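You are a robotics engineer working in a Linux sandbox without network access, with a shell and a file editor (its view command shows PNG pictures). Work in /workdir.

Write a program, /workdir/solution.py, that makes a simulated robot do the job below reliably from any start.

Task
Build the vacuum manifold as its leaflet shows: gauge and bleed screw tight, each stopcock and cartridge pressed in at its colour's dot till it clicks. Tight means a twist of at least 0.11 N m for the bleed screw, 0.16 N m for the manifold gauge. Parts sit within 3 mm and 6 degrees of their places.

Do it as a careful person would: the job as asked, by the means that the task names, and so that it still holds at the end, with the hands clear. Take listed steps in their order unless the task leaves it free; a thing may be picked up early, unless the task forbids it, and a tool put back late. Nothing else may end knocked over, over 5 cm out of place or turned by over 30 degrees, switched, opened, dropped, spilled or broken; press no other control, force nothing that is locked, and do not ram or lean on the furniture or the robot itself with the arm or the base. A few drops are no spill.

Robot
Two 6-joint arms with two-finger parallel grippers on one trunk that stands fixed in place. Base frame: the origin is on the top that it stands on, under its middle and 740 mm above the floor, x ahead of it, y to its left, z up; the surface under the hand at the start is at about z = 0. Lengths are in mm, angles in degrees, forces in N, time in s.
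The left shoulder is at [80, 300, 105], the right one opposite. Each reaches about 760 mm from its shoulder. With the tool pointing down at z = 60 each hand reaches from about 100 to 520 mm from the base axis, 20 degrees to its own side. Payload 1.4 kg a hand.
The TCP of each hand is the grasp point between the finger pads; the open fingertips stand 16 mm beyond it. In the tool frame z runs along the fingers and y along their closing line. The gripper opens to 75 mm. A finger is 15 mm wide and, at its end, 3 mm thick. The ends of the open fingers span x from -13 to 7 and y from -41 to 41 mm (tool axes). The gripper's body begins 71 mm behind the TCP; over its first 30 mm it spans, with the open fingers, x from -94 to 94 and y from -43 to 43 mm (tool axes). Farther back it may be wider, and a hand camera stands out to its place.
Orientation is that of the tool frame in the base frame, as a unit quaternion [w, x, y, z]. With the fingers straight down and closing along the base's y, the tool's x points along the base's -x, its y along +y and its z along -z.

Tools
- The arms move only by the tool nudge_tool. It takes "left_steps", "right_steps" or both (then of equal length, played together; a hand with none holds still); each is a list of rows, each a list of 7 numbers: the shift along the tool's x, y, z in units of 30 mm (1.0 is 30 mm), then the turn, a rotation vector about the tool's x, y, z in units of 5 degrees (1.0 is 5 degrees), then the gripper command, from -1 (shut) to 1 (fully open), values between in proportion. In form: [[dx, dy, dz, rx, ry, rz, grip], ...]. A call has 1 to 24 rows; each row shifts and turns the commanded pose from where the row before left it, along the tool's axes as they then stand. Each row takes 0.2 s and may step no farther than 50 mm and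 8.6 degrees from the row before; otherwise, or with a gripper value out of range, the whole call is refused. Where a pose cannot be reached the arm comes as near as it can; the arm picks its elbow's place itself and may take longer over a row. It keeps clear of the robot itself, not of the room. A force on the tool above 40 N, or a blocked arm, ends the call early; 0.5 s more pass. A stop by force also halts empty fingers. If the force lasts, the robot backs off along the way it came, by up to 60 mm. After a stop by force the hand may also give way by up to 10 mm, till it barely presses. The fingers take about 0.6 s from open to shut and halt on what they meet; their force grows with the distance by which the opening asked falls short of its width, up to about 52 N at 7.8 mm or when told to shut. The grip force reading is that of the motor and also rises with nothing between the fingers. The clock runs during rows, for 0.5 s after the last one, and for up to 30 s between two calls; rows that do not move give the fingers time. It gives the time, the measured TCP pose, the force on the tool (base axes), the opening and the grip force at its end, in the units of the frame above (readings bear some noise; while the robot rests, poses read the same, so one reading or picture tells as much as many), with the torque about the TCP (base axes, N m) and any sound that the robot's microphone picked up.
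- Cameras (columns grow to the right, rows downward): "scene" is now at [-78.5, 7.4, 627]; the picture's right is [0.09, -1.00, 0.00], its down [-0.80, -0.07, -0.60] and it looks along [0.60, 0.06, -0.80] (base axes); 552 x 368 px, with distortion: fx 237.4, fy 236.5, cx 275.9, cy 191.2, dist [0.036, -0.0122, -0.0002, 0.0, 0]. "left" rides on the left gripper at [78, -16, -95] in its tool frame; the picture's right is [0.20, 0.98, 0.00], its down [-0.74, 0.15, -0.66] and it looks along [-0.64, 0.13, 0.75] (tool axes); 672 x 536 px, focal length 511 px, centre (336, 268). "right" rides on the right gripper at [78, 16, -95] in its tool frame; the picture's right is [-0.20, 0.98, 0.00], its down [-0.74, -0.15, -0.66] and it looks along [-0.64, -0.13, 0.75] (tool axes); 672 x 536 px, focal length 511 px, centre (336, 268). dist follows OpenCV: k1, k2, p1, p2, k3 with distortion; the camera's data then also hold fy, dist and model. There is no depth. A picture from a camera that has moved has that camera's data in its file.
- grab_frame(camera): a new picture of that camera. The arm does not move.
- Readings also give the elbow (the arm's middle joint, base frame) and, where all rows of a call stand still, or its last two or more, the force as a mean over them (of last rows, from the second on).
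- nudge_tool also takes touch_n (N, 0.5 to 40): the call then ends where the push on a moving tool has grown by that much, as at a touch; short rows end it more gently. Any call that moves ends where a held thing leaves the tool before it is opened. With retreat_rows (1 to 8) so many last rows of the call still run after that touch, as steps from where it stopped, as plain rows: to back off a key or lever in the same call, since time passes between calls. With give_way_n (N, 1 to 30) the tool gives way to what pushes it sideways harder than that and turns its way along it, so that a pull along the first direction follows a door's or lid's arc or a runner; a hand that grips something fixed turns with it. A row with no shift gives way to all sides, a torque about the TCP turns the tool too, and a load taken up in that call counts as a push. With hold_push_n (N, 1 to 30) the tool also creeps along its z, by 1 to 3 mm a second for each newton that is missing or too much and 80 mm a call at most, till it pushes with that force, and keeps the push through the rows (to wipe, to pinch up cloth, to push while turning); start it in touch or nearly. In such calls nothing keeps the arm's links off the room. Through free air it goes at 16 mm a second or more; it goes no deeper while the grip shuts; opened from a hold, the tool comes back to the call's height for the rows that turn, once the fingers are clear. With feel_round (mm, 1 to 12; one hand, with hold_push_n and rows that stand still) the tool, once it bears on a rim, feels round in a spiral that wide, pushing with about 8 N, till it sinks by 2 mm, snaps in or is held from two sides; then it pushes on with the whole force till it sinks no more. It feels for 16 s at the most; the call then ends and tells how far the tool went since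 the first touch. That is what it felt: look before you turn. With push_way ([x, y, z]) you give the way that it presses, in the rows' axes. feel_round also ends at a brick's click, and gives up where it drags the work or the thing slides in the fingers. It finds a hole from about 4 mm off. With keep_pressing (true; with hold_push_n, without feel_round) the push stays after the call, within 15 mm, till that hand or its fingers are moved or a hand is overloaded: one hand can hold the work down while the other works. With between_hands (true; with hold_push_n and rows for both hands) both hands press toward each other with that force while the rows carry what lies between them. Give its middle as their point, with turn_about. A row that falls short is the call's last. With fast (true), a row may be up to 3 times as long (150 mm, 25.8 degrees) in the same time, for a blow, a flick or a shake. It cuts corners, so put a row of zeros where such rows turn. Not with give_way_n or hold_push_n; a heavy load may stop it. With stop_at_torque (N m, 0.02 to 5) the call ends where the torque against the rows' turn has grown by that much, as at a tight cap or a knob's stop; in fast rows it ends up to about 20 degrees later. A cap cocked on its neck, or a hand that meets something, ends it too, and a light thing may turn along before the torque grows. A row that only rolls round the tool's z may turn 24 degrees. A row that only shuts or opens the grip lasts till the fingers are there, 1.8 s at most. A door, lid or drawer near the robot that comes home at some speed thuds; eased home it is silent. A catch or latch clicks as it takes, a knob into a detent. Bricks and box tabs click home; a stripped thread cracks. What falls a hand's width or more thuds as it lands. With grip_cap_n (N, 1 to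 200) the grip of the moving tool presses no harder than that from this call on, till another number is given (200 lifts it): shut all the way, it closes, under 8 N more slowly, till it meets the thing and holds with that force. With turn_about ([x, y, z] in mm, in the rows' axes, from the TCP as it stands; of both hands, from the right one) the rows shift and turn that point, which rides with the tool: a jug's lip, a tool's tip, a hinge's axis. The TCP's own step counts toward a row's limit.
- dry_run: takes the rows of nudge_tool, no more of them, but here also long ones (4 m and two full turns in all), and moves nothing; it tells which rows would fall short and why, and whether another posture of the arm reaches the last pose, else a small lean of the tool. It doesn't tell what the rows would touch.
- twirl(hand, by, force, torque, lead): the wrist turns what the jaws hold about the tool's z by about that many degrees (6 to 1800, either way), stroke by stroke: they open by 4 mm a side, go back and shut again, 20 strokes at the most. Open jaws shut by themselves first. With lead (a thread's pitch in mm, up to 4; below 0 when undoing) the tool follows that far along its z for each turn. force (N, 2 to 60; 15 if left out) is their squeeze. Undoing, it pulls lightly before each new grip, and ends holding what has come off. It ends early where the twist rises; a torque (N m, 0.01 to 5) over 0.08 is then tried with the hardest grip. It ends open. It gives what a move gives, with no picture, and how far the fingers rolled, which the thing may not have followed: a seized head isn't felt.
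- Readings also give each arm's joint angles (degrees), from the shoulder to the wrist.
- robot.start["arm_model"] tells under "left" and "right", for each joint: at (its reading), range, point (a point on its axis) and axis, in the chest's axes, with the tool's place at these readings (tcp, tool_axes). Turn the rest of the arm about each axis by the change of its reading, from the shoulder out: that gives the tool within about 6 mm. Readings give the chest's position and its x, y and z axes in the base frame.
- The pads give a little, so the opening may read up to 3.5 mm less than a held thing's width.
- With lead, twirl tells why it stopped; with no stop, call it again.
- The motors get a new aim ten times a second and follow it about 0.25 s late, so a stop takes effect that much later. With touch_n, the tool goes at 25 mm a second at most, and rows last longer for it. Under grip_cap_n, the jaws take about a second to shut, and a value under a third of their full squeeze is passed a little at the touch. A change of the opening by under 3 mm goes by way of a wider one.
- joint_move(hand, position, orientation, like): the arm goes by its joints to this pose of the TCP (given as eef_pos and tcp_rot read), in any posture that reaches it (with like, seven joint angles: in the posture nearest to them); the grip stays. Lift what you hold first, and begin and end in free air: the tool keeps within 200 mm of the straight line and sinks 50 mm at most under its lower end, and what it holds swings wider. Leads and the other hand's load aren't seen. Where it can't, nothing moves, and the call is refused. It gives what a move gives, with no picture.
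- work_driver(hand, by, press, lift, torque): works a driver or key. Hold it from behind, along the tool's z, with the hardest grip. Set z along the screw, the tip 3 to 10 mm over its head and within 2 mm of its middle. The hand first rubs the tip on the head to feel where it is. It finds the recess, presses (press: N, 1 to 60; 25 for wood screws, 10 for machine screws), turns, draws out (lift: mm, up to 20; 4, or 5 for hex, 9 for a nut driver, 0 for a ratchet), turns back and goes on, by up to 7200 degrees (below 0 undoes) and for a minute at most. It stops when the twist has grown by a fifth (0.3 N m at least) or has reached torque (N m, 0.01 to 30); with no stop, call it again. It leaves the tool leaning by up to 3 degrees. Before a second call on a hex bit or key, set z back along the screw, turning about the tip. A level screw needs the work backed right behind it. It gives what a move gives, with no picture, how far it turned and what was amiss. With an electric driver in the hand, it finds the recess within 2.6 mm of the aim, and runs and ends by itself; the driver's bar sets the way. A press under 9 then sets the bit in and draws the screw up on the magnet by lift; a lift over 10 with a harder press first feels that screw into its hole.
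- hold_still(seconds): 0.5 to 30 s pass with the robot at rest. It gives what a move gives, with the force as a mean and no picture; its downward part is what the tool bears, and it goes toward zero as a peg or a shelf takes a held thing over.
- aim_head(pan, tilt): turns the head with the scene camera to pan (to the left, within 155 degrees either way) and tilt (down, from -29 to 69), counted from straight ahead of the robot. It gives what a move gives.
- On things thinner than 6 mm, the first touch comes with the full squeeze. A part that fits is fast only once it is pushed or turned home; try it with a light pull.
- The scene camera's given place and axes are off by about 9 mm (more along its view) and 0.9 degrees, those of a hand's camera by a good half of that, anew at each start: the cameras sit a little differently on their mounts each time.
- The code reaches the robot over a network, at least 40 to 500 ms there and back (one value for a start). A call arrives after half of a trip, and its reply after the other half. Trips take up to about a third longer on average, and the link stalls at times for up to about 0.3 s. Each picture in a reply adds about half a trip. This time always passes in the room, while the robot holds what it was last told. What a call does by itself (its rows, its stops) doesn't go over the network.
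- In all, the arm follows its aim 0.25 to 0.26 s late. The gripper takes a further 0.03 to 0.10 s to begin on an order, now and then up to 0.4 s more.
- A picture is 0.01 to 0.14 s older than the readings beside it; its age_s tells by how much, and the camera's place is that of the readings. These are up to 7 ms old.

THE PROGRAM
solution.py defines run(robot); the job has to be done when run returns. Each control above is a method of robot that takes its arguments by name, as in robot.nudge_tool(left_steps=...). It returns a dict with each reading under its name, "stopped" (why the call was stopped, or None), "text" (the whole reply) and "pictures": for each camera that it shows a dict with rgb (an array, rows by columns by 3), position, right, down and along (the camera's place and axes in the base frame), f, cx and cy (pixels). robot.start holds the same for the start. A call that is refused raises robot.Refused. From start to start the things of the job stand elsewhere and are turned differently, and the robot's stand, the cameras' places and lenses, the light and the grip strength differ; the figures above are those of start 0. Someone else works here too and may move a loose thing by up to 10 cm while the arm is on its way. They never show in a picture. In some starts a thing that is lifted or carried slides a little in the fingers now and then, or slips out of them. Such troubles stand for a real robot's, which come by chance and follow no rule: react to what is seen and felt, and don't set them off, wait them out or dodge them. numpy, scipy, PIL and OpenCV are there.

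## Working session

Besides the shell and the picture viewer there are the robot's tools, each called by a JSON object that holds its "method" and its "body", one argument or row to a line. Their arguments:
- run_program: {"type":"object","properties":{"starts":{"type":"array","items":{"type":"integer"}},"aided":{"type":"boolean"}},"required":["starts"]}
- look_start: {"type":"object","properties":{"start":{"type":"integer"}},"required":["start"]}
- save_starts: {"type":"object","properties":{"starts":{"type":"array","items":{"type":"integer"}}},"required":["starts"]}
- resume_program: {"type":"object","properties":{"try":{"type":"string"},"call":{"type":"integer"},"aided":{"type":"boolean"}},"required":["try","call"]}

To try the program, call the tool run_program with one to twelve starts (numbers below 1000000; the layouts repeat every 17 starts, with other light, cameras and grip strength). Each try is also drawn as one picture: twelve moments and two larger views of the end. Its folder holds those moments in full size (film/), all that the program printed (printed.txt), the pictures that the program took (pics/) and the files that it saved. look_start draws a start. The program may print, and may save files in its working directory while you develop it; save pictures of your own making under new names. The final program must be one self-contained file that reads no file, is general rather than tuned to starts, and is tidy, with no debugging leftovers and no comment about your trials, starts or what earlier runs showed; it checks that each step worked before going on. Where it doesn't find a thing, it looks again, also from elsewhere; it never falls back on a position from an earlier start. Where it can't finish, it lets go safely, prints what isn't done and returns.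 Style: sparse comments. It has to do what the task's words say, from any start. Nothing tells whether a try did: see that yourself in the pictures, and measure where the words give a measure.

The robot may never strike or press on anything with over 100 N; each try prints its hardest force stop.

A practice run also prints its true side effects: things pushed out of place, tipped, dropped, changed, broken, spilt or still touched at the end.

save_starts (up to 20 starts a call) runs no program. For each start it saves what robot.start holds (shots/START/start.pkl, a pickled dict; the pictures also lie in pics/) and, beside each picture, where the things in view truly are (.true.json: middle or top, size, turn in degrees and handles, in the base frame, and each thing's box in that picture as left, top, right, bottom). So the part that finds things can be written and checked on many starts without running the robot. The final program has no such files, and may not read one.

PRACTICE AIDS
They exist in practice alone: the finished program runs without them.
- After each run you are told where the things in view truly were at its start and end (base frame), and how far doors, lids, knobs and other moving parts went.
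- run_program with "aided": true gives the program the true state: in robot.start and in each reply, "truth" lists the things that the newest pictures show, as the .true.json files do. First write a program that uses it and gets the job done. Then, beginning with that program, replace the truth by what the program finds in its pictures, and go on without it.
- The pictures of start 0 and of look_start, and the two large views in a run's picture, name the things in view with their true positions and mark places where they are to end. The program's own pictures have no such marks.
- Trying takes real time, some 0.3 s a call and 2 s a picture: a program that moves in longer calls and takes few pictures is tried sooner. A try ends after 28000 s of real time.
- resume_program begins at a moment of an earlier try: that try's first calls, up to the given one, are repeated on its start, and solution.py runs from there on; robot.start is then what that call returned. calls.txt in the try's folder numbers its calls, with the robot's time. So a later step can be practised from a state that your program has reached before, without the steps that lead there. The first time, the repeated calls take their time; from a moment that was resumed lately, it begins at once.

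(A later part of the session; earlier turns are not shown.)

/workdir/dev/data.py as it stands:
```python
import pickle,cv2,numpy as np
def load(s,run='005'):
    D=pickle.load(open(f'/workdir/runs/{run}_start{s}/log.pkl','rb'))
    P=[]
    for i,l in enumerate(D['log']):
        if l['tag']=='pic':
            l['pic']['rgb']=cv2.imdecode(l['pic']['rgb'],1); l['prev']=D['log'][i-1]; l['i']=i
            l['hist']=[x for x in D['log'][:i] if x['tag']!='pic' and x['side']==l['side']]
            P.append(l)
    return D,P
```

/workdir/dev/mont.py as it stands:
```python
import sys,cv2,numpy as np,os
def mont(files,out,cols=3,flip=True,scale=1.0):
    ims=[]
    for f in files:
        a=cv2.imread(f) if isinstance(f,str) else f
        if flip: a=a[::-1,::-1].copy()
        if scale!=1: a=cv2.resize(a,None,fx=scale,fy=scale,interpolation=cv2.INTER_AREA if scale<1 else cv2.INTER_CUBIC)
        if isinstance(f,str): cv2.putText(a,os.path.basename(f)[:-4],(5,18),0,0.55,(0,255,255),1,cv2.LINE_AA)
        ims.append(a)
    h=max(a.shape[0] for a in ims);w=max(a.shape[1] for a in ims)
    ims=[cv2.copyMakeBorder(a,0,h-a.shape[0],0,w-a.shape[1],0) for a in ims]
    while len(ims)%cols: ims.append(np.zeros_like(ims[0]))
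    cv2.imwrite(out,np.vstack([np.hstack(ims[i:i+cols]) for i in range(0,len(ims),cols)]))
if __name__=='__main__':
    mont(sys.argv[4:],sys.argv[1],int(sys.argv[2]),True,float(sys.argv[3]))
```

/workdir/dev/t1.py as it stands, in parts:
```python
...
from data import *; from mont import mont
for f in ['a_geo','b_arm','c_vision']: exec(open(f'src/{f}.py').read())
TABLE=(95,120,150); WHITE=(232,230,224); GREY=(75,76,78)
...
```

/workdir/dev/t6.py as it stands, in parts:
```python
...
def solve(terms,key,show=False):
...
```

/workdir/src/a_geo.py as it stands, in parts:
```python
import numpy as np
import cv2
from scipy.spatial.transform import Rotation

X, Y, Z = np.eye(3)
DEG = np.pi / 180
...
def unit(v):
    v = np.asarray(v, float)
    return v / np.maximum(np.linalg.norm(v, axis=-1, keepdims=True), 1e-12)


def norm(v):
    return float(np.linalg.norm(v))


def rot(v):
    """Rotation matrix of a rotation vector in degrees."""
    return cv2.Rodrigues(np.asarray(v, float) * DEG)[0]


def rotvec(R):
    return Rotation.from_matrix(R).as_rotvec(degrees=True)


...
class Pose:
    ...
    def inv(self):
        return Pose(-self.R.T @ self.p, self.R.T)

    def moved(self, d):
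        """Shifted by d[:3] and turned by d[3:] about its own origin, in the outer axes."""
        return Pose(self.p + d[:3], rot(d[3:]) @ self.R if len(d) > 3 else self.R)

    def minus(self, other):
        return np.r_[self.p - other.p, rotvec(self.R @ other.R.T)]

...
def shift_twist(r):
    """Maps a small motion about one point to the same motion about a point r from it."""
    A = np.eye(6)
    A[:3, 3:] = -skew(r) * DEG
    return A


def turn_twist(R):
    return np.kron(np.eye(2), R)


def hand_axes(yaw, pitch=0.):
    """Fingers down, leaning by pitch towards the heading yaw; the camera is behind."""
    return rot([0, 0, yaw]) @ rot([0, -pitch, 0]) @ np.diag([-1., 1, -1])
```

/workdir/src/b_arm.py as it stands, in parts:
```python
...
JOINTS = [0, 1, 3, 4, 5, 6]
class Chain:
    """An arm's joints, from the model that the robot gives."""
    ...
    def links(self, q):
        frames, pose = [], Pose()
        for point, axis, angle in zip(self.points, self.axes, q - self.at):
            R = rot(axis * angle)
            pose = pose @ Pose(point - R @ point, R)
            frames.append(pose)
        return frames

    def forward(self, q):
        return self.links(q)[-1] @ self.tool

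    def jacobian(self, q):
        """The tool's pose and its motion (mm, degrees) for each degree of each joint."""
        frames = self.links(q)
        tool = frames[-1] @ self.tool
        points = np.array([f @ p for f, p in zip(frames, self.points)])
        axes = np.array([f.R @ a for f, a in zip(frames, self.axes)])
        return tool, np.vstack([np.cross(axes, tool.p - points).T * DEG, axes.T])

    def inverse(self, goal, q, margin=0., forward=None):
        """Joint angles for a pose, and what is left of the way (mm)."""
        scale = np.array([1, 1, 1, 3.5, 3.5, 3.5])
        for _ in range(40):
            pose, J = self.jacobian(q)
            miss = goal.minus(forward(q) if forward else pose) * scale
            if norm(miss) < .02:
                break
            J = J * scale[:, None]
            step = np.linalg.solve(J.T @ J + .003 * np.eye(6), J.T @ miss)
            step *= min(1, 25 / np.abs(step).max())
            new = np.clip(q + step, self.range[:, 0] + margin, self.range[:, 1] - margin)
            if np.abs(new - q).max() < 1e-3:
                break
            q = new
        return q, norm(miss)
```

```bash
cd /workdir && mkdir -p old && cp src/c_vision.py old/c_vision.py && sed -i "s#exec(open(f'src/{f}.py').read())#exec(open(('old/' if f=='c_vision' else 'src/')+f+'.py').read())#" dev/t1.py
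cat > src/c_shapes.py <<'E'


# ---------------------------------------------------------------- shapes

def outline(x, y, lx, ly, r, step):
    """Points and outward normals round a rounded rectangle or a circle."""
    pts, out = [], []
    for k in range(4):
        n, t = rot([0, 0, 90 * k]).T[:2]
        a, b = (lx / 2, ly / 2) if k % 2 == 0 else (ly / 2, lx / 2)
        count = int(round(2 * (b - r) / step))
        for s in (np.arange(count) + .5) / max(count, 1):
            pts.append(n * a + t * (b - r) * (2 * s - 1))
            out.append(n)
        count = max(int(round(1.57 * r / step)), 4 if a == b == r else 2) if r else 0
        for s in (np.arange(count) + .5) / max(count, 1) * np.pi / 2:
            out.append(n * np.cos(s) + t * np.sin(s))
            pts.append(n * (a - r) + t * (b - r) + out[-1] * r)
    return np.array(pts) + [x, y, 0], np.array(out)


class Solid:
    """A convex body between planes, cut to a radius round the z axis if one is given."""

    def __init__(self, normals, offsets, colour, radius=None):
        self.normals, self.offsets = np.array(normals, float), np.array(offsets, float)
        self.colour, self.radius = colour, radius

    def distance(self, pts):
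        d = pts @ self.normals.T - self.offsets
        if self.radius:
            d = np.column_stack([d, np.hypot(pts[:, 0], pts[:, 1]) - self.radius])
        return np.minimum(d.max(1), 0) + np.linalg.norm(np.maximum(d, 0), axis=1)

    def hit(self, origin, rays):
        slope = rays @ self.normals.T
        slope[np.abs(slope) < 1e-9] = 1e-9
        t = (self.offsets - self.normals @ origin) / slope
        enter = np.where(slope < 0, t, -np.inf).max(1)
        leave = np.where(slope > 0, t, np.inf).min(1)
        if self.radius:
            a = np.maximum((rays[:, :2] ** 2).sum(1), 1e-12)
            b = rays[:, :2] @ origin[:2]
            square = b * b - a * (origin[:2] @ origin[:2] - self.radius ** 2)
            root = np.sqrt(np.maximum(square, 0))
            enter = np.maximum(enter, (-b - root) / a)
            leave = np.where(square > 0, np.minimum(leave, (-b + root) / a), -np.inf)
        return np.where((enter < leave) & (enter > 0), enter, np.inf)


class Shape:
    """The edges of a thing with the colours on their two sides, its solids and points on its skin.

    An edge point has the normals a and b of the faces that meet there. A rim shows as an outline or
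    a crease, a mark is painted on the face a, and a limb is the moving outline of a round side.
    """
    RIM, MARK, LIMB, WIRE = range(4)

    def __init__(self):
        self.edges = {}
        self.solids = []
        self.skin = np.zeros((0, 3))

    def add(self, kind, pts, a, b, inner, outer=None, weight=1., owner=-1, radius=0., crease=0., thick=40.):
        n = len(pts)
        new = dict(kind=kind, weight=weight, owner=owner, radius=radius, crease=crease, thick=thick)
        new = {k: np.full(n, v) for k, v in new.items()}
        for k, v in dict(p=pts, a=a, b=b, inner=inner, outer=(-1, -1, -1) if outer is None else outer).items():
            new[k] = np.broadcast_to(np.asarray(v, float), (n, 3))
        for k, v in new.items():
            self.edges[k] = np.concatenate([self.edges[k], v]) if k in self.edges else v

    def solid(self, solid, skin=()):
        self.solids.append(solid)
        self.skin = np.vstack([self.skin, *skin])
        return len(self.solids) - 1

    def box(self, x, y, lx, ly, z0, z1, colour, step=12.):
        offsets = [x + lx / 2, y + ly / 2, z1, lx / 2 - x, ly / 2 - y, -z0]
        ring = outline(x, y, lx, ly, 1, step)[0]
        return self.solid(Solid(np.vstack([np.eye(3), -np.eye(3)]), offsets, colour), [ring + Z * z0, ring + Z * z1])

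    def hull(self, corners, colour):
        hull = ConvexHull(corners)
        planes = np.unique(hull.equations.round(4), axis=0)
        pairs = {tuple(sorted(pair)) for s in hull.simplices for pair in (s[:2], s[1:], s[::2])}
        skin = [np.linspace(corners[i], corners[j], 2 + int(norm(corners[i] - corners[j]) / 14)) for i, j in pairs]
        return self.solid(Solid(planes[:, :3], -planes[:, 3], colour), [np.unique(np.vstack(skin).round(2), axis=0)])

    def slab(self, lx, ly, r, z0, z1, colour, top=1., foot=.5, crease=.5, step=4.):
        own = self.box(0, 0, lx, ly, z0, z1, colour)
        pts, out = outline(0, 0, lx, ly, r, step)
        self.add(self.RIM, pts + Z * z1, Z, out, colour, weight=top, owner=own, crease=crease)
        self.add(self.RIM, pts + Z * z0, -Z, out, colour, weight=foot, owner=own)

    def drum(self, r, z0, z1, colour, top=1., foot=1., limb=1., step=2., thick=None):
        ring = outline(0, 0, 2 * r, 2 * r, r, 10)[0][::2]
        own = self.solid(Solid([Z, -Z], [z1, -z0], colour, r), [ring + Z * z0, ring + Z * z1])
        common = dict(owner=own, thick=thick or 2 * r)
        pts, out = outline(0, 0, 2 * r, 2 * r, r, step)
        self.add(self.RIM, pts + Z * z1, Z, out, colour, weight=top, **common)
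        self.add(self.RIM, pts + Z * z0, -Z, out, colour, weight=foot, **common)
        count = max(1, int((z1 - z0) / step))
        axis = Z * (z0 + (z1 - z0) * (np.arange(count)[:, None] + .5) / count)
        for side in (1, -1):
            self.add(self.LIMB, axis, Z * side, Z, colour, weight=limb, radius=r, **common)

    def mark(self, x, y, lx, ly, r, z, inner, outer, weight=1., step=2.5):
        pts, out = outline(x, y, lx, ly, r, step)
        self.add(self.MARK, pts + Z * z, Z, out, inner, outer, weight, thick=min(lx, ly))

    def disc(self, x, y, r, z, inner, outer, weight=1.):
        self.mark(x, y, 2 * r, 2 * r, r, z, inner, outer, weight)

    def band(self, r, z, below, above, weight=1.):
        pts, out = outline(0, 0, 2 * r, 2 * r, r, 2.)
        self.add(self.MARK, pts + Z * z, out, Z, below, above, weight)

    def wire(self, start, end, outward, inner, outer, count, weight=1.):
        along = unit(end - start)
        b = unit(outward - along * (along @ outward))
        pts = start + (end - start) * np.linspace(.12, .88, count)[:, None]
        self.add(self.WIRE, pts, np.cross(along, b), b, inner, outer, weight)
E
cat > src/d_parts.py <<'E'


# ---------------------------------------------------------------- the parts (origins at the middle of the underside)

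TABLE, WHITE, GREY, BLACK = (95, 120, 150), (232, 230, 224), (75, 76, 78), (38, 38, 40)
ORANGE, BEIGE, AMBER, STEEL = (240, 115, 30), (205, 188, 150), (135, 55, 30), (125, 132, 142)
COLOURS = {'red': (200, 35, 30), 'yellow': (235, 180, 30), 'green': (35, 130, 50), 'blue': (30, 55, 175)}
PORTS = {colour: 36. * i - 99 for i, colour in enumerate(COLOURS)}
SCREW_PORT, GAUGE_PORT, POCKET = 49., 98., -45.
WELLS = (-54., -18., 18., 54.)


def base_shape():
    s = Shape()
    s.slab(268, 88, 8, 0, 11, GREY, foot=.3, crease=.3)
    for colour, x in PORTS.items():
        s.disc(x, -36.5, 5.2, 11, COLOURS[colour], GREY)
    s.mark(78.1, -36.5, 80.4, 10, 0, 11, WHITE, GREY, step=4)
    s.box(0, 0, 241, 49, 11, 17, GREY)
    s.mark(POCKET, 0, 137.7, 33.6, 0, 18, BLACK, GREY, .3, 6)
    return s


def insert_shape():
    s = Shape()
    s.slab(136, 32, 4, 0, 18, ORANGE, step=3)
    for x in WELLS:
        s.disc(x, 0, 9.45, 16.6, (120, 40, 15), ORANGE, .5)
    return s


def chamber_shape():
    s = Shape()
    s.box(0, 0, 250, 58, 0, 74, None)
    for z0, z1 in ((0, 3), (71, 74)):
        for lx, ly, sign in ((250, 58, 1), (242, 50, -1)):
            pts, out = outline(0, 0, lx, ly, 0, 6)
            for z, face in ((z0, -Z), (z1, Z)):
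                s.add(s.RIM, pts + Z * z, face, out * sign, (72, 76, 78), (115, 135, 148), thick=4)
    return s


def lid_shape():
    s = Shape()
    s.slab(250, 58, 4, 7, 17, WHITE, foot=.3)
    s.box(0, 0, 241, 49, 0, 7, WHITE)
    for colour, x in PORTS.items():
        s.disc(x, -20.8, 5, 17, COLOURS[colour], WHITE)
    return s


def tray_shape(lx, ly, height):
    s = Shape()
    s.slab(lx, ly, 5, 0, height, BEIGE, foot=0)
    return s


def vial_shape():
    s = Shape()
    s.drum(8.35, 0, 55, AMBER, foot=.5)
    return s


def screw_shape():
    s = Shape()
    s.drum(3, 0, 9, STEEL, top=0, foot=0, limb=0)
    s.drum(11, 13.7, 23.7, BLACK)
    return s


def gauge_shape():
    s = Shape()
    s.drum(5, 0, 9, STEEL, top=0, foot=0, limb=0)
    s.drum(9, 9, 19.5, STEEL, top=0, foot=0, limb=0)
    s.drum(20.85, 19.7, 41, STEEL, top=0, foot=.3, limb=.3)
    s.disc(0, 0, 19, 41.2, WHITE, STEEL)
    return s


def stopcock_shape(colour):
    s = Shape()
    s.drum(3, 0, 21, colour, top=0, foot=0, limb=0)
    s.drum(6.5, 21, 46.6, colour)
    s.disc(0, 0, 3.45, 45.6, np.multiply(colour, .3), colour)
    s.box(0, -11.5, 6, 11, 22, 35, WHITE)
    return s


def cartridge_shape(colour):
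    s = Shape()
    s.drum(3, 0, 12, colour, top=0, foot=0, limb=0)
    s.drum(7.6, 12, 31, WHITE, top=0, foot=0, limb=0)
    s.drum(7.6, 31, 68.9, colour, top=0, foot=0)
    s.band(7.6, 31, WHITE, colour)
    s.drum(10.35, 68.9, 71, colour, limb=0)
    s.disc(0, 0, 6.6, 71, np.multiply(colour, .3), colour)
    return s


SHAPES = {'base': base_shape(), 'insert': insert_shape(), 'chamber': chamber_shape(), 'lid': lid_shape(),
          'left tray': tray_shape(92, 152, 22), 'right tray': tray_shape(88, 172, 28),
          'vial': vial_shape(), 'screw': screw_shape(), 'gauge': gauge_shape()}
SHAPES.update({f'{name} stopcock': stopcock_shape(colour) for name, colour in COLOURS.items()})
SHAPES.update({f'{name} cartridge': cartridge_shape(colour) for name, colour in COLOURS.items()})

STOCK = {
    'left tray': [('vial', (x, y, 4)) for y in (8, 56) for x in (26, -26)]
    + [('screw', (-26, -56, 13)), ('gauge', (26, -56, 13))],
    'right tray': [(f'{c} stopcock', (-24, 44 * i - 66, 7)) for i, c in enumerate(('yellow', 'blue', 'red', 'green'))]
    + [(f'{c} cartridge', (24, 44 * i - 66, 4)) for i, c in enumerate(('green', 'red', 'blue', 'yellow'))]}

MOUNTS = {side: Pose([77.8, -15.9 * s, -95], Rotation.from_matrix(
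    np.array([[.2028 * s, .9792, 0], [-.7381, .1528 * s, -.6572], [-.6435, .1333 * s, .7537]]).T).as_matrix())
    for side, s in (('left', 1), ('right', -1))}


@lru_cache(None)
def gripper_shape(side, width):
    s = Shape()
    root, far, tip = (-61.9, 3.2, -45), (-9.35, -.07, 14.5), (2.97, .68, 17.63)
    back, kink, shoulder = (4.17, 3.18, 16.88), (4.48, 7.95, -10.95), (4.87, 20.63, -42)
    waist = [(4.5, 8, -11), (-31, 6, -11), (-31, 1, -11), (4.5, 0, -11)]
    for f in (1, -1):
        def at(p):
            return (np.array(p, float) + Y * width / 2) * [1, f, 1]
        for a, b, count, outward in ((far, root, 25, (-1, -f, 0)), (far, tip, 8, (0, -f, .3)), (tip, back, 3, Z),
                                     (back, kink, 14, f * Y), (kink, shoulder, 18, f * Y)):
            s.wire(at(a), at(b), np.array(outward, float), (45, 45, 47), (130, 140, 155), count)
        s.hull(at(waist + [(4, 0, 17), (-9.5, 0, 15), (4, 3, 17), (-9.5, 3, 15)]), BLACK)
        s.hull(at(waist + [(x, y, z) for x in (5, -64) for y in (3, 23) for z in (-47, -70)]), BLACK)
    s.box(-44, 0, 100, 130, -150, -66, BLACK, 25)
    s.box(78, MOUNTS[side].p[1], 30, 30, -112, -80, None, 25)
    s.box(45, 0, 70, 40, -135, -105, None, 25)
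    return s
E
cat > src/e_vision.py <<'E'


# ---------------------------------------------------------------- pictures

def shade(rgb):
    return np.log(np.asarray(rgb, np.float32) + 14)


def contrast(d):
    """Shades with brightness counting less than hue."""
    return d - .55 * d.mean(-1, keepdims=True)


def lookup(image, uv):
    shape = uv.shape[:-1]
    uv = uv.reshape(shape[0], -1, 2).astype(np.float32)
    return cv2.remap(image, uv, None, cv2.INTER_LINEAR, borderMode=cv2.BORDER_REPLICATE).reshape(shape + (-1,))


def stated_pose(data):
    axes = np.array([data['right'], data['down'], data['along']]).T
    return Pose(data['position'], Rotation.from_matrix(axes).as_matrix())


class Picture:
    def __init__(self, data, camera):
        self.rgb = np.ascontiguousarray(data['rgb']).astype(np.float32)
        self.camera, self.pose = camera, camera.pose
        self.f = np.array([data['f'], data.get('fy', data['f'])])
        self.c = np.array([data['cx'], data['cy']]) - .5
        self.dist = np.array(data.get('dist', np.zeros(5)), float)
        self.size = np.array(self.rgb.shape[1::-1])
        self.blurs = {}

    def blurred(self, sigma):
        if sigma not in self.blurs:
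            self.blurs[sigma] = contrast(shade(cv2.GaussianBlur(self.rgb, (0, 0), sigma)))
        return self.blurs[sigma]

    def project(self, pts):
        c = (np.asarray(pts, float) - self.pose.p) @ self.pose.R
        xy = c[..., :2] / np.maximum(c[..., 2:], 1.)
        r2 = np.minimum((xy ** 2).sum(-1, keepdims=True), 3.)
        return xy * (1 + self.dist[0] * r2 + self.dist[1] * r2 * r2) * self.f + self.c

    def rays(self, uv):
        xy = seen = (np.asarray(uv, float) - self.c) / self.f
        for _ in range(4):
            r2 = (xy ** 2).sum(-1, keepdims=True)
            xy = seen / (1 + self.dist[0] * r2 + self.dist[1] * r2 * r2)
        return unit(np.concatenate([xy, np.ones_like(xy[..., :1])], -1) @ self.pose.R.T)

    def inside(self, uv, margin=3):
        return ((uv > margin) & (uv < self.size - 1 - margin)).all(-1)

    def flow(self, pts, centre):
        """Pixel motion of the points for a small motion about the centre: n by 2 by 6."""
        uv = self.project(pts)
        shift = np.stack([self.project(pts + .01 * e) - uv for e in np.eye(3)], -1) / .01
        turn = np.stack([np.cross(e, pts - centre) for e in np.eye(3)], -1) * DEG
        return np.concatenate([shift, shift @ turn], -1)


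def facing_edges(shape, pose, eye):
    """The edge points of one shape that show from the eye if nothing hides them, in the outer frame."""
    e = shape.edges
    eye = pose.inv() @ eye
    p, a, b, kind = e['p'].copy(), e['a'], e['b'].copy(), e['kind']
    limb, rim = kind == Shape.LIMB, kind == Shape.RIM
    tangent = unit(np.cross(a, b))
    to_eye = (eye - p[limb]) * [1, 1, 0]
    c = np.minimum(e['radius'][limb] / np.linalg.norm(to_eye, axis=1), .99)[:, None]
    b[limb] = unit(to_eye) * c + np.cross(a[limb], unit(to_eye)) * np.sqrt(1 - c * c)
    p[limb] += b[limb] * e['radius'][limb, None]
    tangent[limb] = Z
    view = unit(eye - p)
    front_a, front_b = (a * view).sum(1), (b * view).sum(1)
    crease = rim & (front_a > 0) & (front_b > 0)
    weight = e['weight'] * np.where(crease, e['crease'] * (np.minimum(front_a, front_b) > .15), 1)
    keep = np.where(rim, np.maximum(front_a, front_b) > 0, (kind != Shape.MARK) | (front_a > .15)) & (weight > 0)
    inner, outer = e['inner'].copy(), e['outer'].copy()
    inner[(rim & (front_a < .05) | limb) & (outer[:, 0] < 0)] *= .8
    outer[crease] = inner[crease] * .7
    outward = np.where((rim & ~crease)[:, None], a + b, b)
    found = dict(pts=pose @ p, tangent=tangent @ pose.R.T, outward=outward @ pose.R.T, inner=inner, outer=outer,
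                 weight=weight, owner=e['owner'], thick=e['thick'], index=np.arange(len(p)))
    return {k: v[keep] for k, v in found.items()}


class Edges:
    """The edge points that a picture should show of some (shape, pose) pairs among the others."""

    def __init__(self, pic, members, others, limit=None):
        eye = pic.pose.p
        parts = [facing_edges(shape, pose, eye) for shape, pose in members]
        self.member = np.concatenate([np.full(len(part['pts']), i) for i, part in enumerate(parts)])
        for key in parts[0]:
            setattr(self, key, np.concatenate([part[key] for part in parts]))
        self.uv = pic.project(self.pts)
        normal = unit(pic.project(self.pts + .1 * self.tangent) - self.uv)[:, ::-1] * [1, -1]
        self.normal = normal * np.sign(((pic.project(self.pts + .1 * self.outward) - self.uv) * normal).sum(1))[:, None]
        self.reach = np.linalg.norm(self.pts - eye, axis=1)
        self.keep(pic.inside(self.uv, 5) & ((self.pts - eye) @ pic.pose.R[:, 2] > 30))
        rays = pic.rays(np.vstack([self.uv + s * self.normal for s in (0, 3, -3)]))
        hidden, nearest = np.zeros(self.n, bool), np.full(self.n, np.inf)
        behind = np.tile(np.array(TABLE, float), (self.n, 1))
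        for m, (shape, pose) in enumerate(members + others):
            origin, local = pose.inv() @ eye, rays @ pose.R
            own = self.member == m
            for i, solid in enumerate(shape.solids):
                if solid.colour is not None:
                    t = np.where(own & (self.owner == i), np.inf, solid.hit(origin, local).reshape(3, -1))
                    hidden |= np.where(own, t[0] < self.reach - 1.5, (t[0] < self.reach - 2) | (t.min(0) < self.reach - 6))
                    behind[t[1] < nearest] = solid.colour
                    nearest = np.minimum(nearest, t[1])
        self.step = contrast(shade(self.inner) - shade(np.where(self.outer[:, :1] < 0, behind, self.outer)))
        self.half = self.thick / 2 * pic.f[0] / self.reach
        self.keep(~hidden & (np.linalg.norm(self.step, axis=1) > .1))
        if limit and self.n > limit:
            self.keep(np.linspace(0, self.n - 1, limit).astype(int))

    def keep(self, which):
        for key, value in list(vars(self).items()):
            if isinstance(value, np.ndarray):
                setattr(self, key, value[which])
        self.n = len(self.pts)

    def match(self, inside, outside):
        """How well the shades across each edge agree with what is expected there, from 0 to 1."""
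        size = np.linalg.norm(self.step, axis=1)[:, None]
        seen = inside - outside
        along = np.maximum(np.einsum('ngk,nk->ng', seen, self.step.astype(np.float32)) / size, 0)
        cos = along / (np.sqrt(np.einsum('ngk,ngk->ng', seen, seen)) + .02)
        return cos * cos * cos * np.tanh(along / (.35 * size + .03))

    def score(self, pic, shifts, scale):
        """Mean agreement for each of many guesses; shifts is points by guesses by 2."""
        image = pic.blurred(scale * .6)
        uv = self.uv[:, None] + shifts
        inward = (self.normal * np.minimum(scale, self.half)[:, None])[:, None]
        score = self.match(lookup(image, uv - inward), lookup(image, uv + self.normal[:, None] * scale))
        return self.weight @ np.where(pic.inside(uv), score, .15) / self.weight.sum()

    def profiles(self, pic, span):
        """Offset along its normal and quality of each candidate edge near each point."""
        s = np.arange(-2 * span - 4, 2 * span + 5) / 2
        uv = self.uv[:, None] + s[None, :, None] * self.normal[:, None]
        side = self.normal[:, None, ::-1] * [1, -1]
        rgb = sum(lookup(pic.rgb, uv + k * side) for k in (-1, 0, 1)) / 3
        level = contrast(shade(rgb))
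        quality = self.match(level[:, 1:-7], level[:, 7:-1])
        strength = np.linalg.norm(rgb[:, 1:-5] - rgb[:, 5:-1], axis=-1)
        left, mid, right = strength[:, :-2], strength[:, 1:-1], strength[:, 2:]
        peak = (mid >= left) & (mid > right)
        offset = s[4:-4] + .25 * (left - right) / np.where(peak, left - 2 * mid + right, -1)
        return np.where(peak, offset, 0), np.where(peak, quality, 0)


def search(pic, edges, centre, cov, rng):
    """The small motion that brings the edges onto the picture, sought over the whole spread cov."""
    root = np.linalg.cholesky(cov)
    basis = pic.flow(edges.pts, centre) @ root
    _, sizes, axes = np.linalg.svd(basis.reshape(-1, 6) / np.sqrt(edges.n), full_matrices=False)
    basis = (basis @ axes.T).astype(np.float32)
    guesses, spread = np.zeros((1, 6)), np.full(6, 1.3)
    for i, scale in enumerate([s for s in (8, 4.5, 2.5) if sizes[0] > .8 * s] + [1.5]):
        for count in (3000, 700) if i == 0 and scale > 4 else (500, 300):
            tries = guesses[rng.integers(len(guesses), size=count)] + rng.normal(size=(count, 6)) * spread
            tries[:len(guesses)] = guesses
            shifts = (basis @ tries.T.astype(np.float32)).transpose(0, 2, 1)
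            guesses = tries[np.argsort(.002 * (tries ** 2).sum(1) - edges.score(pic, shifts, scale))[:12]]
            spread = np.minimum(.6 * scale / np.maximum(sizes, 1e-6), .6)
    return root @ axes.T @ guesses[0]


class Fit:
    """Fits (shape, pose) pairs as one rigid thing to a picture, near where they are expected."""

    def __init__(self, pic, members, others, cov, rng):
        self.origin, self.members = members[0][1], members
        self.motion, self.share, self.count, self.surprise = np.zeros(6), 0., 0, 0.
        self.edges = Edges(pic, members, others, 160)
        self.in_view = self.edges.n >= 12
        if not self.in_view:
            return
        cov = cov + 1e-6 * np.eye(6)
        prior = np.linalg.inv(cov)
        self.motion = search(pic, self.edges, self.origin.p, cov, rng)
        for span, sigmas in ((7, (2.5, 2, 1.5, 1.2)), (4, (1.5, 1.1, .8, .7, .7))):
            change = self.pose @ self.origin.inv()
            self.edges = Edges(pic, [(shape, change @ pose) for shape, pose in members], others)
            if self.edges.n < 12:
                self.share = 0.
                return
            self.refine(pic, prior, span, sigmas)
        self.surprise = float(self.motion @ prior @ self.motion)

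    @property
    def pose(self):
        return self.origin.moved(self.motion)

    def refine(self, pic, prior, span, sigmas):
        edges = self.edges
        offset, quality = edges.profiles(pic, span)
        J = np.einsum('nk,nkj->nj', edges.normal, pic.flow(edges.pts, self.pose.p))
        step, rows = np.zeros(6), np.arange(edges.n)
        for sigma in sigmas:
            chance = quality * np.exp(-((offset - (J @ step)[:, None]) / sigma) ** 2 / 3)
            best = chance.argmax(1)
            self.offsets, sure = offset[rows, best], chance[rows, best]
            w = edges.weight * sure / (sure + .08)
            self.weights = w = w / np.sqrt(1 + w.sum() / 40) / .6 ** 2
            self.info, pull = J.T @ (w[:, None] * J), J.T @ (w * self.offsets)
            step = np.linalg.solve(self.info + prior, pull - prior @ self.motion)
        self.pull = pull + self.info @ self.motion
        self.motion = self.pose.moved(step).minus(self.origin)
        self.seen = sure > .2
        self.share, self.count = float(edges.weight @ self.seen / edges.weight.sum()), int(self.seen.sum())
E
rm src/c_vision.py
python - <<'E'
s=open('/workdir/src/a_geo.py').read()
s=s.replace("import numpy as np\nimport cv2\nfrom scipy.spatial.transform import Rotation\n","from functools import lru_cache\n\nimport cv2\nimport numpy as np\nfrom scipy.linalg import block_diag\nfrom scipy.spatial import ConvexHull\nfrom scipy.spatial.transform import Rotation\n")
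open('/workdir/src/a_geo.py','w').write(s)
E
```

```text
(no output)
```

```bash
cd /workdir && python - <<'E'
s=open('/workdir/src/b_arm.py').read()
s=s.replace('''    def inverse(self, goal, q, margin=0., forward=None):''','''    def weight_torques(self, q):
        """Rough torques (N m) that the arm's own weight puts on its joints."""
        frames = self.links(q)
        p = np.array([f @ point for f, point in zip(frames, self.points)])
        axes = np.array([f.R @ a for f, a in zip(frames, self.axes)])
        centres = np.vstack([p[0], (p[1:4] + p[2:5]) / 2, p[5], frames[-1] @ (self.tool @ [-40, 0, -95])])
        beyond = np.triu(np.ones((6, 6))) * [0, 1.47, .98, .47, .4, .7]
        lever = beyond @ centres - beyond.sum(1)[:, None] * p
        return .00981 * (lever[:, 0] * axes[:, 1] - lever[:, 1] * axes[:, 0])

    def inverse(self, goal, q, margin=0., forward=None):''')
open('/workdir/src/b_arm.py','w').write(s)
E
cat > src/f_world.py <<'E'


# ---------------------------------------------------------------- what is known of the room

class Trouble(Exception):
    pass


class Body:
    """A thing with an uncertain pose in the frame of its parent."""

    def __init__(self, world, kind, parent=None, local=None, spread=np.zeros(6)):
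        self.world, self.kind, self.parent, self.local = world, kind, parent, local or Pose()
        self.name = kind
        world.join(self, np.diag(np.square(spread)))

    @property
    def shape(self):
        return SHAPES[self.kind]

    @property
    def pose(self):
        return self.parent.pose @ self.local if self.parent else self.local

    def sensitivity(self):
        """How the pose in the room depends on the errors of all estimates."""
        if not self.parent:
            return np.eye(len(self.world.cov))[self.slot]
        R = self.parent.pose.R
        H = shift_twist(R @ self.local.p) @ self.parent.sensitivity()
        H[:, self.slot] = turn_twist(R)
        return H

    def correct(self, d):
        self.local = self.local.moved(d)

    def put(self, parent, local, spread):
        """Forgets the old pose; the spread is given in the parent's axes."""
        self.parent, self.local = parent, local
        cov = self.world.cov
        cov[self.slot] = cov[:, self.slot] = 0
        self.loosen(spread)

    def loosen(self, spread):
        self.world.cov[self.slot, self.slot] += np.diag(np.square(spread))

    def pass_to(self, parent):
        """Stays where it is, but goes with another parent from now on."""
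        world, at = self.world, parent.pose if parent else Pose()
        F = np.eye(len(world.cov))
        F[self.slot] = turn_twist(at.R.T) @ world.relative(self, parent)
        world.cov = F @ world.cov @ F.T
        self.parent, self.local = parent, at.inv() @ self.pose

    def assume(self, local, spread):
        """Takes in that the pose in the parent's frame is this, as far as the spread says."""
        info = np.diag(1 / np.square(spread))
        self.world.update(np.eye(len(self.world.cov))[self.slot], info, info @ local.minus(self.local))

    def family(self):
        return [self] + [b for child in self.world.things if child.parent is self for b in child.family()]


class World:
    """One Kalman filter over the things, the cameras and the errors of the arms."""

    def __init__(self):
        self.cov = np.zeros((0, 0))
        self.members, self.things, self.arms = [], [], []
        self.rng = np.random.default_rng(0)

    def join(self, member, cov):
        member.slot = slice(len(self.cov), len(self.cov) + len(cov))
        self.cov = block_diag(self.cov, cov) if len(self.cov) else cov
        self.members.append(member)

    def add(self, kind, parent, local, spread):
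        self.things.append(Body(self, kind, parent, local, spread))
        return self.things[-1]

    def relative(self, body, other):
        H = body.sensitivity()
        return H - shift_twist(body.pose.p - other.pose.p) @ other.sensitivity() if other else H

    def doubt(self, body, other):
        H = self.relative(body, other)
        return H @ self.cov @ H.T

    def update(self, H, info, pull):
        cross = self.cov @ H.T
        gain = cross @ np.linalg.inv(np.eye(6) + info @ H @ cross)
        self.cov = self.cov - gain @ info @ cross.T
        self.cov = (self.cov + self.cov.T) / 2
        change = gain @ pull
        for member in self.members:
            member.correct(change[member.slot])

    def scene(self, without=()):
        return [(b.shape, b.pose) for b in self.things + self.arms if b not in without]

    def fit(self, pic, group, slack=np.zeros(6)):
        """Fits the things of the group, as one with the first, to the picture."""
        pic.pose = pic.camera.pose
        cov = self.doubt(group[0], pic.camera) + np.diag(np.square(slack) + [.04, .04, .04, .002, .002, .002])
        return Fit(pic, [(b.shape, b.pose) for b in group], self.scene(group), cov, self.rng)

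    def accept(self, pic, body, fit):
        floor = np.diag([.15, .15, .15, .05, .05, .05]) ** 2
        soften = np.linalg.inv(np.eye(6) + fit.info @ floor)
        self.update(self.relative(body, pic.camera), soften @ fit.info, soften @ fit.pull)

    def see(self, pic, group, need=.55):
        """Corrects the estimates from the picture if it shows the group where it is expected."""
        fit = self.fit(pic, group)
        fit.good = fit.share > need and fit.count >= 14 and fit.surprise < 45
        if fit.good:
            self.accept(pic, group[0], fit)
        return fit

    def clearance(self, pts, without=()):
        """Distance of each point from the nearest thing."""
        gap = np.minimum(pts[:, 2], ROOM.gap(pts))
        for body in self.things + self.arms:
            if body not in without:
                local = body.pose.inv() @ pts
                near = np.linalg.norm(local, axis=1) < np.linalg.norm(body.shape.skin, axis=1).max() + 40
                if near.any():
                    gap[near] = np.minimum(gap[near], body.shape.gap(local[near]))
        return gap
E
python - <<'E'
s=open('/workdir/src/c_shapes.py').read()
s=s.replace('''    def box(self,''','''    def gap(self, pts):
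        return np.min([solid.distance(pts) for solid in self.solids], axis=0)

    def box(self,''')
open('/workdir/src/c_shapes.py','w').write(s)
s=open('/workdir/src/d_parts.py').read()
s=s.replace('''SHAPES = {''','''def room_shape():
    """Where the hands have no business: the leaflet, the things at the sides and the head's pole."""
    s = Shape()
    s.box(790, 0, 400, 2000, 0, 400, None)
    s.box(400, 680, 800, 400, 0, 110, None)
    s.box(400, -700, 800, 400, 0, 400, None)
    s.drum(45, 0, 600, BLACK)
    return s


ROOM = room_shape()
SHAPES = {''',1)
open('/workdir/src/d_parts.py','w').write(s)
E
cat > src/g_hand.py <<'E'


# ---------------------------------------------------------------- an arm

LAG = np.array([.3, .68, .5, .42, .45, .38])
STIFFNESS = np.array([80., 80, 80, 10, 10, 10]) * DEG
OPEN = 75.


class Arm:
    """Moves one arm and tells where its tool truly is.

    The errors are, six each: joint offsets, backlash, sag under weight, the stand, the tool, and a
    rest that fades as the arm moves.
    """
    REST = np.array([.45, .45, .45, .1, .1, .1])

    def __init__(self, robot, world, side):
        self.robot, self.world, self.side = robot, world, side
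        self.sign = s = 1 if side == 'left' else -1
        self.chain = Chain(robot.start, side)
        self.errors = np.array([[0, .35, .1, 0, 0, 0], [-.165, -.05, -.01, -.04, -.08, -.05], [0, .04, .03, .45, .55, 0],
                                [2, 0, -3, -.1, -1.05, 0], [.7, .43 * s - .12, -.9, -.16 * s, 0, 0], [0] * 6])
        root = np.diag(np.r_[.5, .5, .5, 2.8, 1.6, 2, [.05] * 6, .01, .02, .02, .15, .15, .05,
                             2, 2, 2, .2, .35, .01, .6, .6, .6, .3, .3, .3, self.REST])
        root[18, 3] = 4.1 * root[3, 3]
        world.join(self, root @ root.T)
        world.arms.append(self)
        self.camera = Body(world, 'camera', self, MOUNTS[side], [4.5, 4, 5, .5, .5, .5])
        self.q = np.array(robot.start[side + '_joint angles'])[JOINTS]
        self.sense = np.zeros(6)
        self.note(robot.start)
        self.aim, self.lag = self.q.copy(), np.zeros(6)
        self.opening, self.held = OPEN, None

    @property
    def shape(self):
        return gripper_shape(self.side, round(self.width))

    @property
    def pose(self):
        return self.model(self.q)

    def model(self, q):
        offset, backlash, sag, stand, tool, rest = self.errors
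        hub = Pose(self.chain.points[0])
        flange = self.chain.forward(q + offset + backlash * self.sense + sag * self.chain.weight_torques(q))
        return (hub.moved(stand) @ hub.inv() @ flange @ Pose().moved(tool)).moved(rest)

    def sensitivity(self):
        pose, J = self.chain.jacobian(self.q + self.errors[0])
        H = np.zeros((6, len(self.world.cov)))
        H[:, self.slot] = np.hstack([J, J * self.sense, J * self.chain.weight_torques(self.q),
                                     shift_twist(pose.p - self.chain.points[0]), turn_twist(pose.R), np.eye(6)])
        return H

    def correct(self, d):
        self.errors = self.errors + d.reshape(6, 6)

    def note(self, reply):
        w, *xyz = reply[self.side + '_tcp_rot']
        read = Pose(reply[self.side + '_eef_pos'], Rotation.from_quat([*xyz, w]).as_matrix())
        self.moved_to(self.chain.inverse(read, np.array(reply[self.side + '_joint angles'])[JOINTS])[0])
        self.width = reply[self.side + '_gripper_width']
        self.reply = reply

    def moved_to(self, q):
        step = q - self.q
        self.sense = np.clip(self.sense + step / .3, -1, 1)
        self.q = q
        keep = np.exp(-norm(step) / 12)
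        rest, cov = slice(self.slot.stop - 6, self.slot.stop), self.world.cov
        self.errors[5] *= keep
        cov[rest] *= keep
        cov[:, rest] *= keep
        cov[rest, rest] += np.diag((1 - keep * keep) * self.REST ** 2)

    def picture(self):
        data = self.robot.grab_frame(camera=self.side)['pictures'][self.side]
        return Picture(data, self.camera)

    def solve(self, goal, seed=None, margin=1.5):
        """Joint angles that bring the true tool to the goal, or None."""
        if seed is None:
            way = goal.p - self.chain.points[0]
            seed = np.array([np.arctan2(way[1], way[0]) / DEG, 25, 75, 70, 90, 0])
        q, left = self.chain.inverse(goal, seed, margin - 6)
        if left < 25:
            q, left = self.chain.inverse(goal, np.clip(q, *self.chain.range.T), margin, self.model)
        return q if left < .3 else None

    def reach(self, goal):
        q = self.solve(goal, self.q, 1.)
        if q is None:
            raise Trouble(f'the {self.side} arm cannot reach {goal.p.round()}')
        return q

    def strain(self, q, force, point=None, torque=(0, 0, 0)):
        """How far the joints must be aimed beyond q to press with a force (N) at a point."""
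        pose, J = self.chain.jacobian(q + self.errors[0])
        lever = np.zeros(3) if point is None else point - self.model(q).p
        moment = np.cross(lever, force) / 1000 + torque
        return (J[:3].T @ force / DEG / 1000 + J[3:].T @ moment) / STIFFNESS

    def command(self, aims, openings=None, **options):
        """Sends the motors through these joint aims, one row each."""
        openings = [self.opening] * len(aims) if openings is None else openings
        aims = [np.clip(q, *(self.chain.range + [.2, -.2]).T) for q in aims]
        rows, pose = [], self.chain.forward(self.aim)
        for q, opening in zip(aims, openings):
            goal = self.chain.forward(q)
            step = pose.inv() @ goal
            count = int(max(norm(step.p) / 45, norm(rotvec(step.R)) / 8)) + 1
            for part in [self.chain.forward(self.aim + (q - self.aim) * (i + 1) / count) for i in range(count)]:
                step, pose = pose.inv() @ part, part
                rows.append([float(v) for v in (*step.p / 30, *rotvec(step.R) / 5, 2 * opening / OPEN - 1)])
            self.aim = q
        self.opening = openings[-1]
        self.heard = ''
        for i in range(0, len(rows), 24):
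            self.note(self.robot.nudge_tool(**{self.side + '_steps': rows[i:i + 24]}, **options))
            self.heard += self.reply['text']
            if self.reply['stopped']:
                self.aim, self.lag = self.q.copy(), np.zeros(6)
                return False
        return True

    def follow(self, path, extra=0.):
        """Goes through the joint angles of the path, aiming ahead by what friction holds back."""
        aims, last = [], self.q
        for q in path:
            self.lag = np.where(np.abs(q - last) > .02, np.sign(q - last) * LAG, self.lag)
            aims.append(q + self.lag + extra)
            last = q
        return self.command(aims + aims[-1:])

    def paced(self, corners, speed):
        """Joint angles for each row along the corners, eased at both ends; speed is in mm a row."""
        corners = np.array(corners)
        poses = [self.chain.forward(q) for q in corners]
        legs = [max(norm(a.minus(b) * [1, 1, 1, 0, 0, 0]), 4.5 * norm(a.minus(b)[3:]), 5 * np.abs(qa - qb).max(), 1e-6)
                for a, b, qa, qb in zip(poses, poses[1:], corners, corners[1:])]
        count = int(sum(legs) / speed) + (3 if sum(legs) > speed else 1)
        weights = np.minimum(np.minimum(np.arange(count) + 1, count - np.arange(count)), 3)
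        along = np.cumsum(weights) / weights.sum() * sum(legs)
        return list(np.array([np.interp(along, np.r_[0, np.cumsum(legs)], column) for column in corners.T]).T)

    def line(self, goal, speed=12., extra=0.):
        start = self.pose
        way = goal.minus(start)
        count = int(max(norm(way[:3]) / 15, norm(way[3:]) / 5)) + 1
        corners = [self.q] + [self.reach(start.moved(way * (i + 1) / count)) for i in range(count)]
        return self.follow(self.paced(corners, speed), extra)

    def settle(self, goal, point=None, within=.6, tries=4):
        """Works a point of the tool to its place against the friction; the wrist makes the last steps."""
        point = np.zeros(3) if point is None else point
        for attempt in range(tries + 1):
            pose = self.pose
            miss = goal @ point - pose @ point
            turn = goal.minus(pose)[3:]
            if norm(miss * [1, 1, .4]) < within and norm(turn) < 1 or attempt == tries:
                return norm(miss[:2])
            J = shift_twist(pose.R @ point) @ self.chain.jacobian(self.q + self.errors[0])[1]
            scale = np.array([1, 1, .4, .7, .7, .7])
            A = J * scale[:, None]
            step = np.linalg.solve(A.T @ A + np.diag([1.5, 1.5, 1.5, .1, .1, .1]), A.T @ (np.r_[miss, turn] * scale))
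            if norm(miss) > 3 or norm(turn) > 1.2:
                step = np.linalg.solve(J, np.r_[miss, turn])
            self.shift(step)

    def shift(self, step):
        moving = np.abs(step) > .05
        lag = np.sign(step) * np.maximum(LAG * .9, np.sign(step) * (self.aim - self.q))
        aim = np.where(moving, self.q + step + lag, self.aim)
        self.lag = np.where(moving, np.sign(step) * LAG, self.lag)
        return self.command([aim, aim])

    def grip(self, opening):
        self.command([self.aim] * 3, [float(np.clip(opening, 0, OPEN))] * 3)

    def gaps(self, path, without=(), width=None):
        """Clearance of the hand and its load at each of these joint angles."""
        skin = gripper_shape(self.side, round(width or self.width)).skin
        load = self.held.family() if self.held else []
        if load:
            skin = np.vstack([skin, self.held.local @ self.held.shape.skin])
        pts = np.vstack([self.model(q) @ skin for q in path])
        return self.world.clearance(pts, [self, *load, *without]).reshape(len(path), -1).min(1)

    def route(self, goal, margin):
        """Corners of a clear way to the goal in joint space."""
        ends = np.array([self.q, goal])
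        end_gaps = np.minimum(self.gaps(ends), margin) - 1.5
        end_points = np.array([self.model(q).p for q in ends])
        rng, limits = self.world.rng, (self.chain.range + [2, -2]).T
        lift = np.array([0, -.6, .5, .1, 0, 0])
        ways = [[]] + [[q + lift * a for q, a in zip(ends, pair)] for pair in itertools.product((0, 5, 10, 16, 24), repeat=2)]
        ways.sort(key=lambda way: sum(norm(v - q) for v, q in zip(way, ends)))
        for size in np.linspace(4, 22, 120):
            ways.append([q + lift * size * rng.uniform(0, 1.5) + rng.normal(size=6) * size * .4 for q in ends])
        best = None
        for way in ways:
            corners = [self.q, *(np.clip(q, *limits) for q in way), goal]
            path = self.paced(corners, 14)
            points = np.array([self.chain.forward(q + self.errors[0]).p for q in path])
            away = np.linalg.norm(points[:, None] - end_points, axis=2)
            spare = (self.gaps(path) - np.minimum((end_gaps + .25 * np.maximum(away - 12, 0)).min(1), margin)).min()
            if spare >= 0:
                return corners
            if best is None or spare > best[0]:
                best = spare, corners
        if best[0] < -.6 * margin:
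            raise Trouble(f'no clear way for the {self.side} arm')
        return best[1]

    def travel(self, goal, margin=22., speed=30.):
        """Goes round everything to a pose or to joint angles."""
        q = self.solve(goal) if isinstance(goal, Pose) else goal
        if q is None:
            raise Trouble(f'the {self.side} arm cannot reach {goal.p.round()}')
        if not self.follow(self.paced(self.route(q, margin), speed)):
            raise Trouble(f'the {self.side} arm was stopped: {self.reply["stopped"]}')
        self.restate()

    def restate(self):
        """Gives the motors their aim outright, so that the errors of relative rows do not add up."""
        pose = self.chain.forward(self.aim)
        x, y, z, w = Rotation.from_matrix(pose.R).as_quat().tolist()
        try:
            self.note(self.robot.joint_move(hand=self.side, position=pose.p.tolist(), orientation=[w, x, y, z],
                                            like=np.insert(self.aim, 2, 0).tolist()))
        except self.robot.Refused:
            pass
E
sed -i 's/^from functools import lru_cache/import itertools\nfrom functools import lru_cache/' src/a_geo.py
cat > dev/lib.py <<'E'
import glob,pickle,sys,time,json
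sys.path.insert(0,'/workdir/dev')
from mont import mont
for _f in sorted(glob.glob('/workdir/src/*.py')): exec(compile(open(_f).read(),_f,'exec'))
np.set_printoptions(precision=2,suppress=True,linewidth=200)
E
cat > dev/u6.py <<'E'
exec(open('dev/lib.py').read())
class R: start=pickle.load(open('shots/0/start.pkl','rb'))
w=World(); a=Arm(R,w,'left')
q=a.q+5
fr=a.chain.links(q); P=np.array([f@p for f,p in zip(fr,a.chain.points)]); A=np.array([f.R@x for f,x in zip(fr,a.chain.axes)]); t=fr[-1]@a.chain.tool
ms=[(1,1.47,(P[1]+P[2])/2),(2,.98,(P[2]+P[3])/2),(3,.47,(P[3]+P[4])/2),(4,.4,P[5]),(5,.7,t@[-40,0,-95])]
print(np.array([sum(m*9.81*np.cross(c-P[j],-Z)@A[j] for k,m,c in ms if k>=j)/1000 for j in range(6)]), a.chain.weight_torques(q))
t=time.time(); pic=Picture(R.start['pictures']['left'],a.camera); f=w.see(pic,[a]); print(time.time()-t,f.share,f.surprise,a.camera.local.minus(MOUNTS['left']))
t=time.time(); print(a.solve(Pose([300,0,60],hand_axes(-50,0))),time.time()-t, len(a.shape.skin))
print(R.start.keys())
E
python dev/u6.py
```

```text
[ 0.    8.99  4.67 -0.37 -0.05  0.  ] [ 0.    8.99  4.67 -0.37 -0.05  0.  ]
0.2661106586456299 0.7962962962962963 2.4106487915909316 [ 3.9  -2.44  2.08  0.1  -0.44  0.27]
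[51.07 36.33 70.67 72.71 89.06  1.07] 0.012757062911987305 344
dict_keys(['stopped', 'text', 't', 'left_eef_pos', 'left_tcp_rot', 'left_ft_force', 'left_wrist_torque', 'left_gripper_width', 'left_gripper_force', 'left_joint angles', 'left_elbow', 'right_eef_pos', 'right_tcp_rot', 'right_ft_force', 'right_wrist_torque', 'right_gripper_width', 'right_gripper_force', 'right_joint angles', 'right_elbow', 'chest position', 'chest axes', 'head pan, tilt', 'pictures', 'arm_model'])
```

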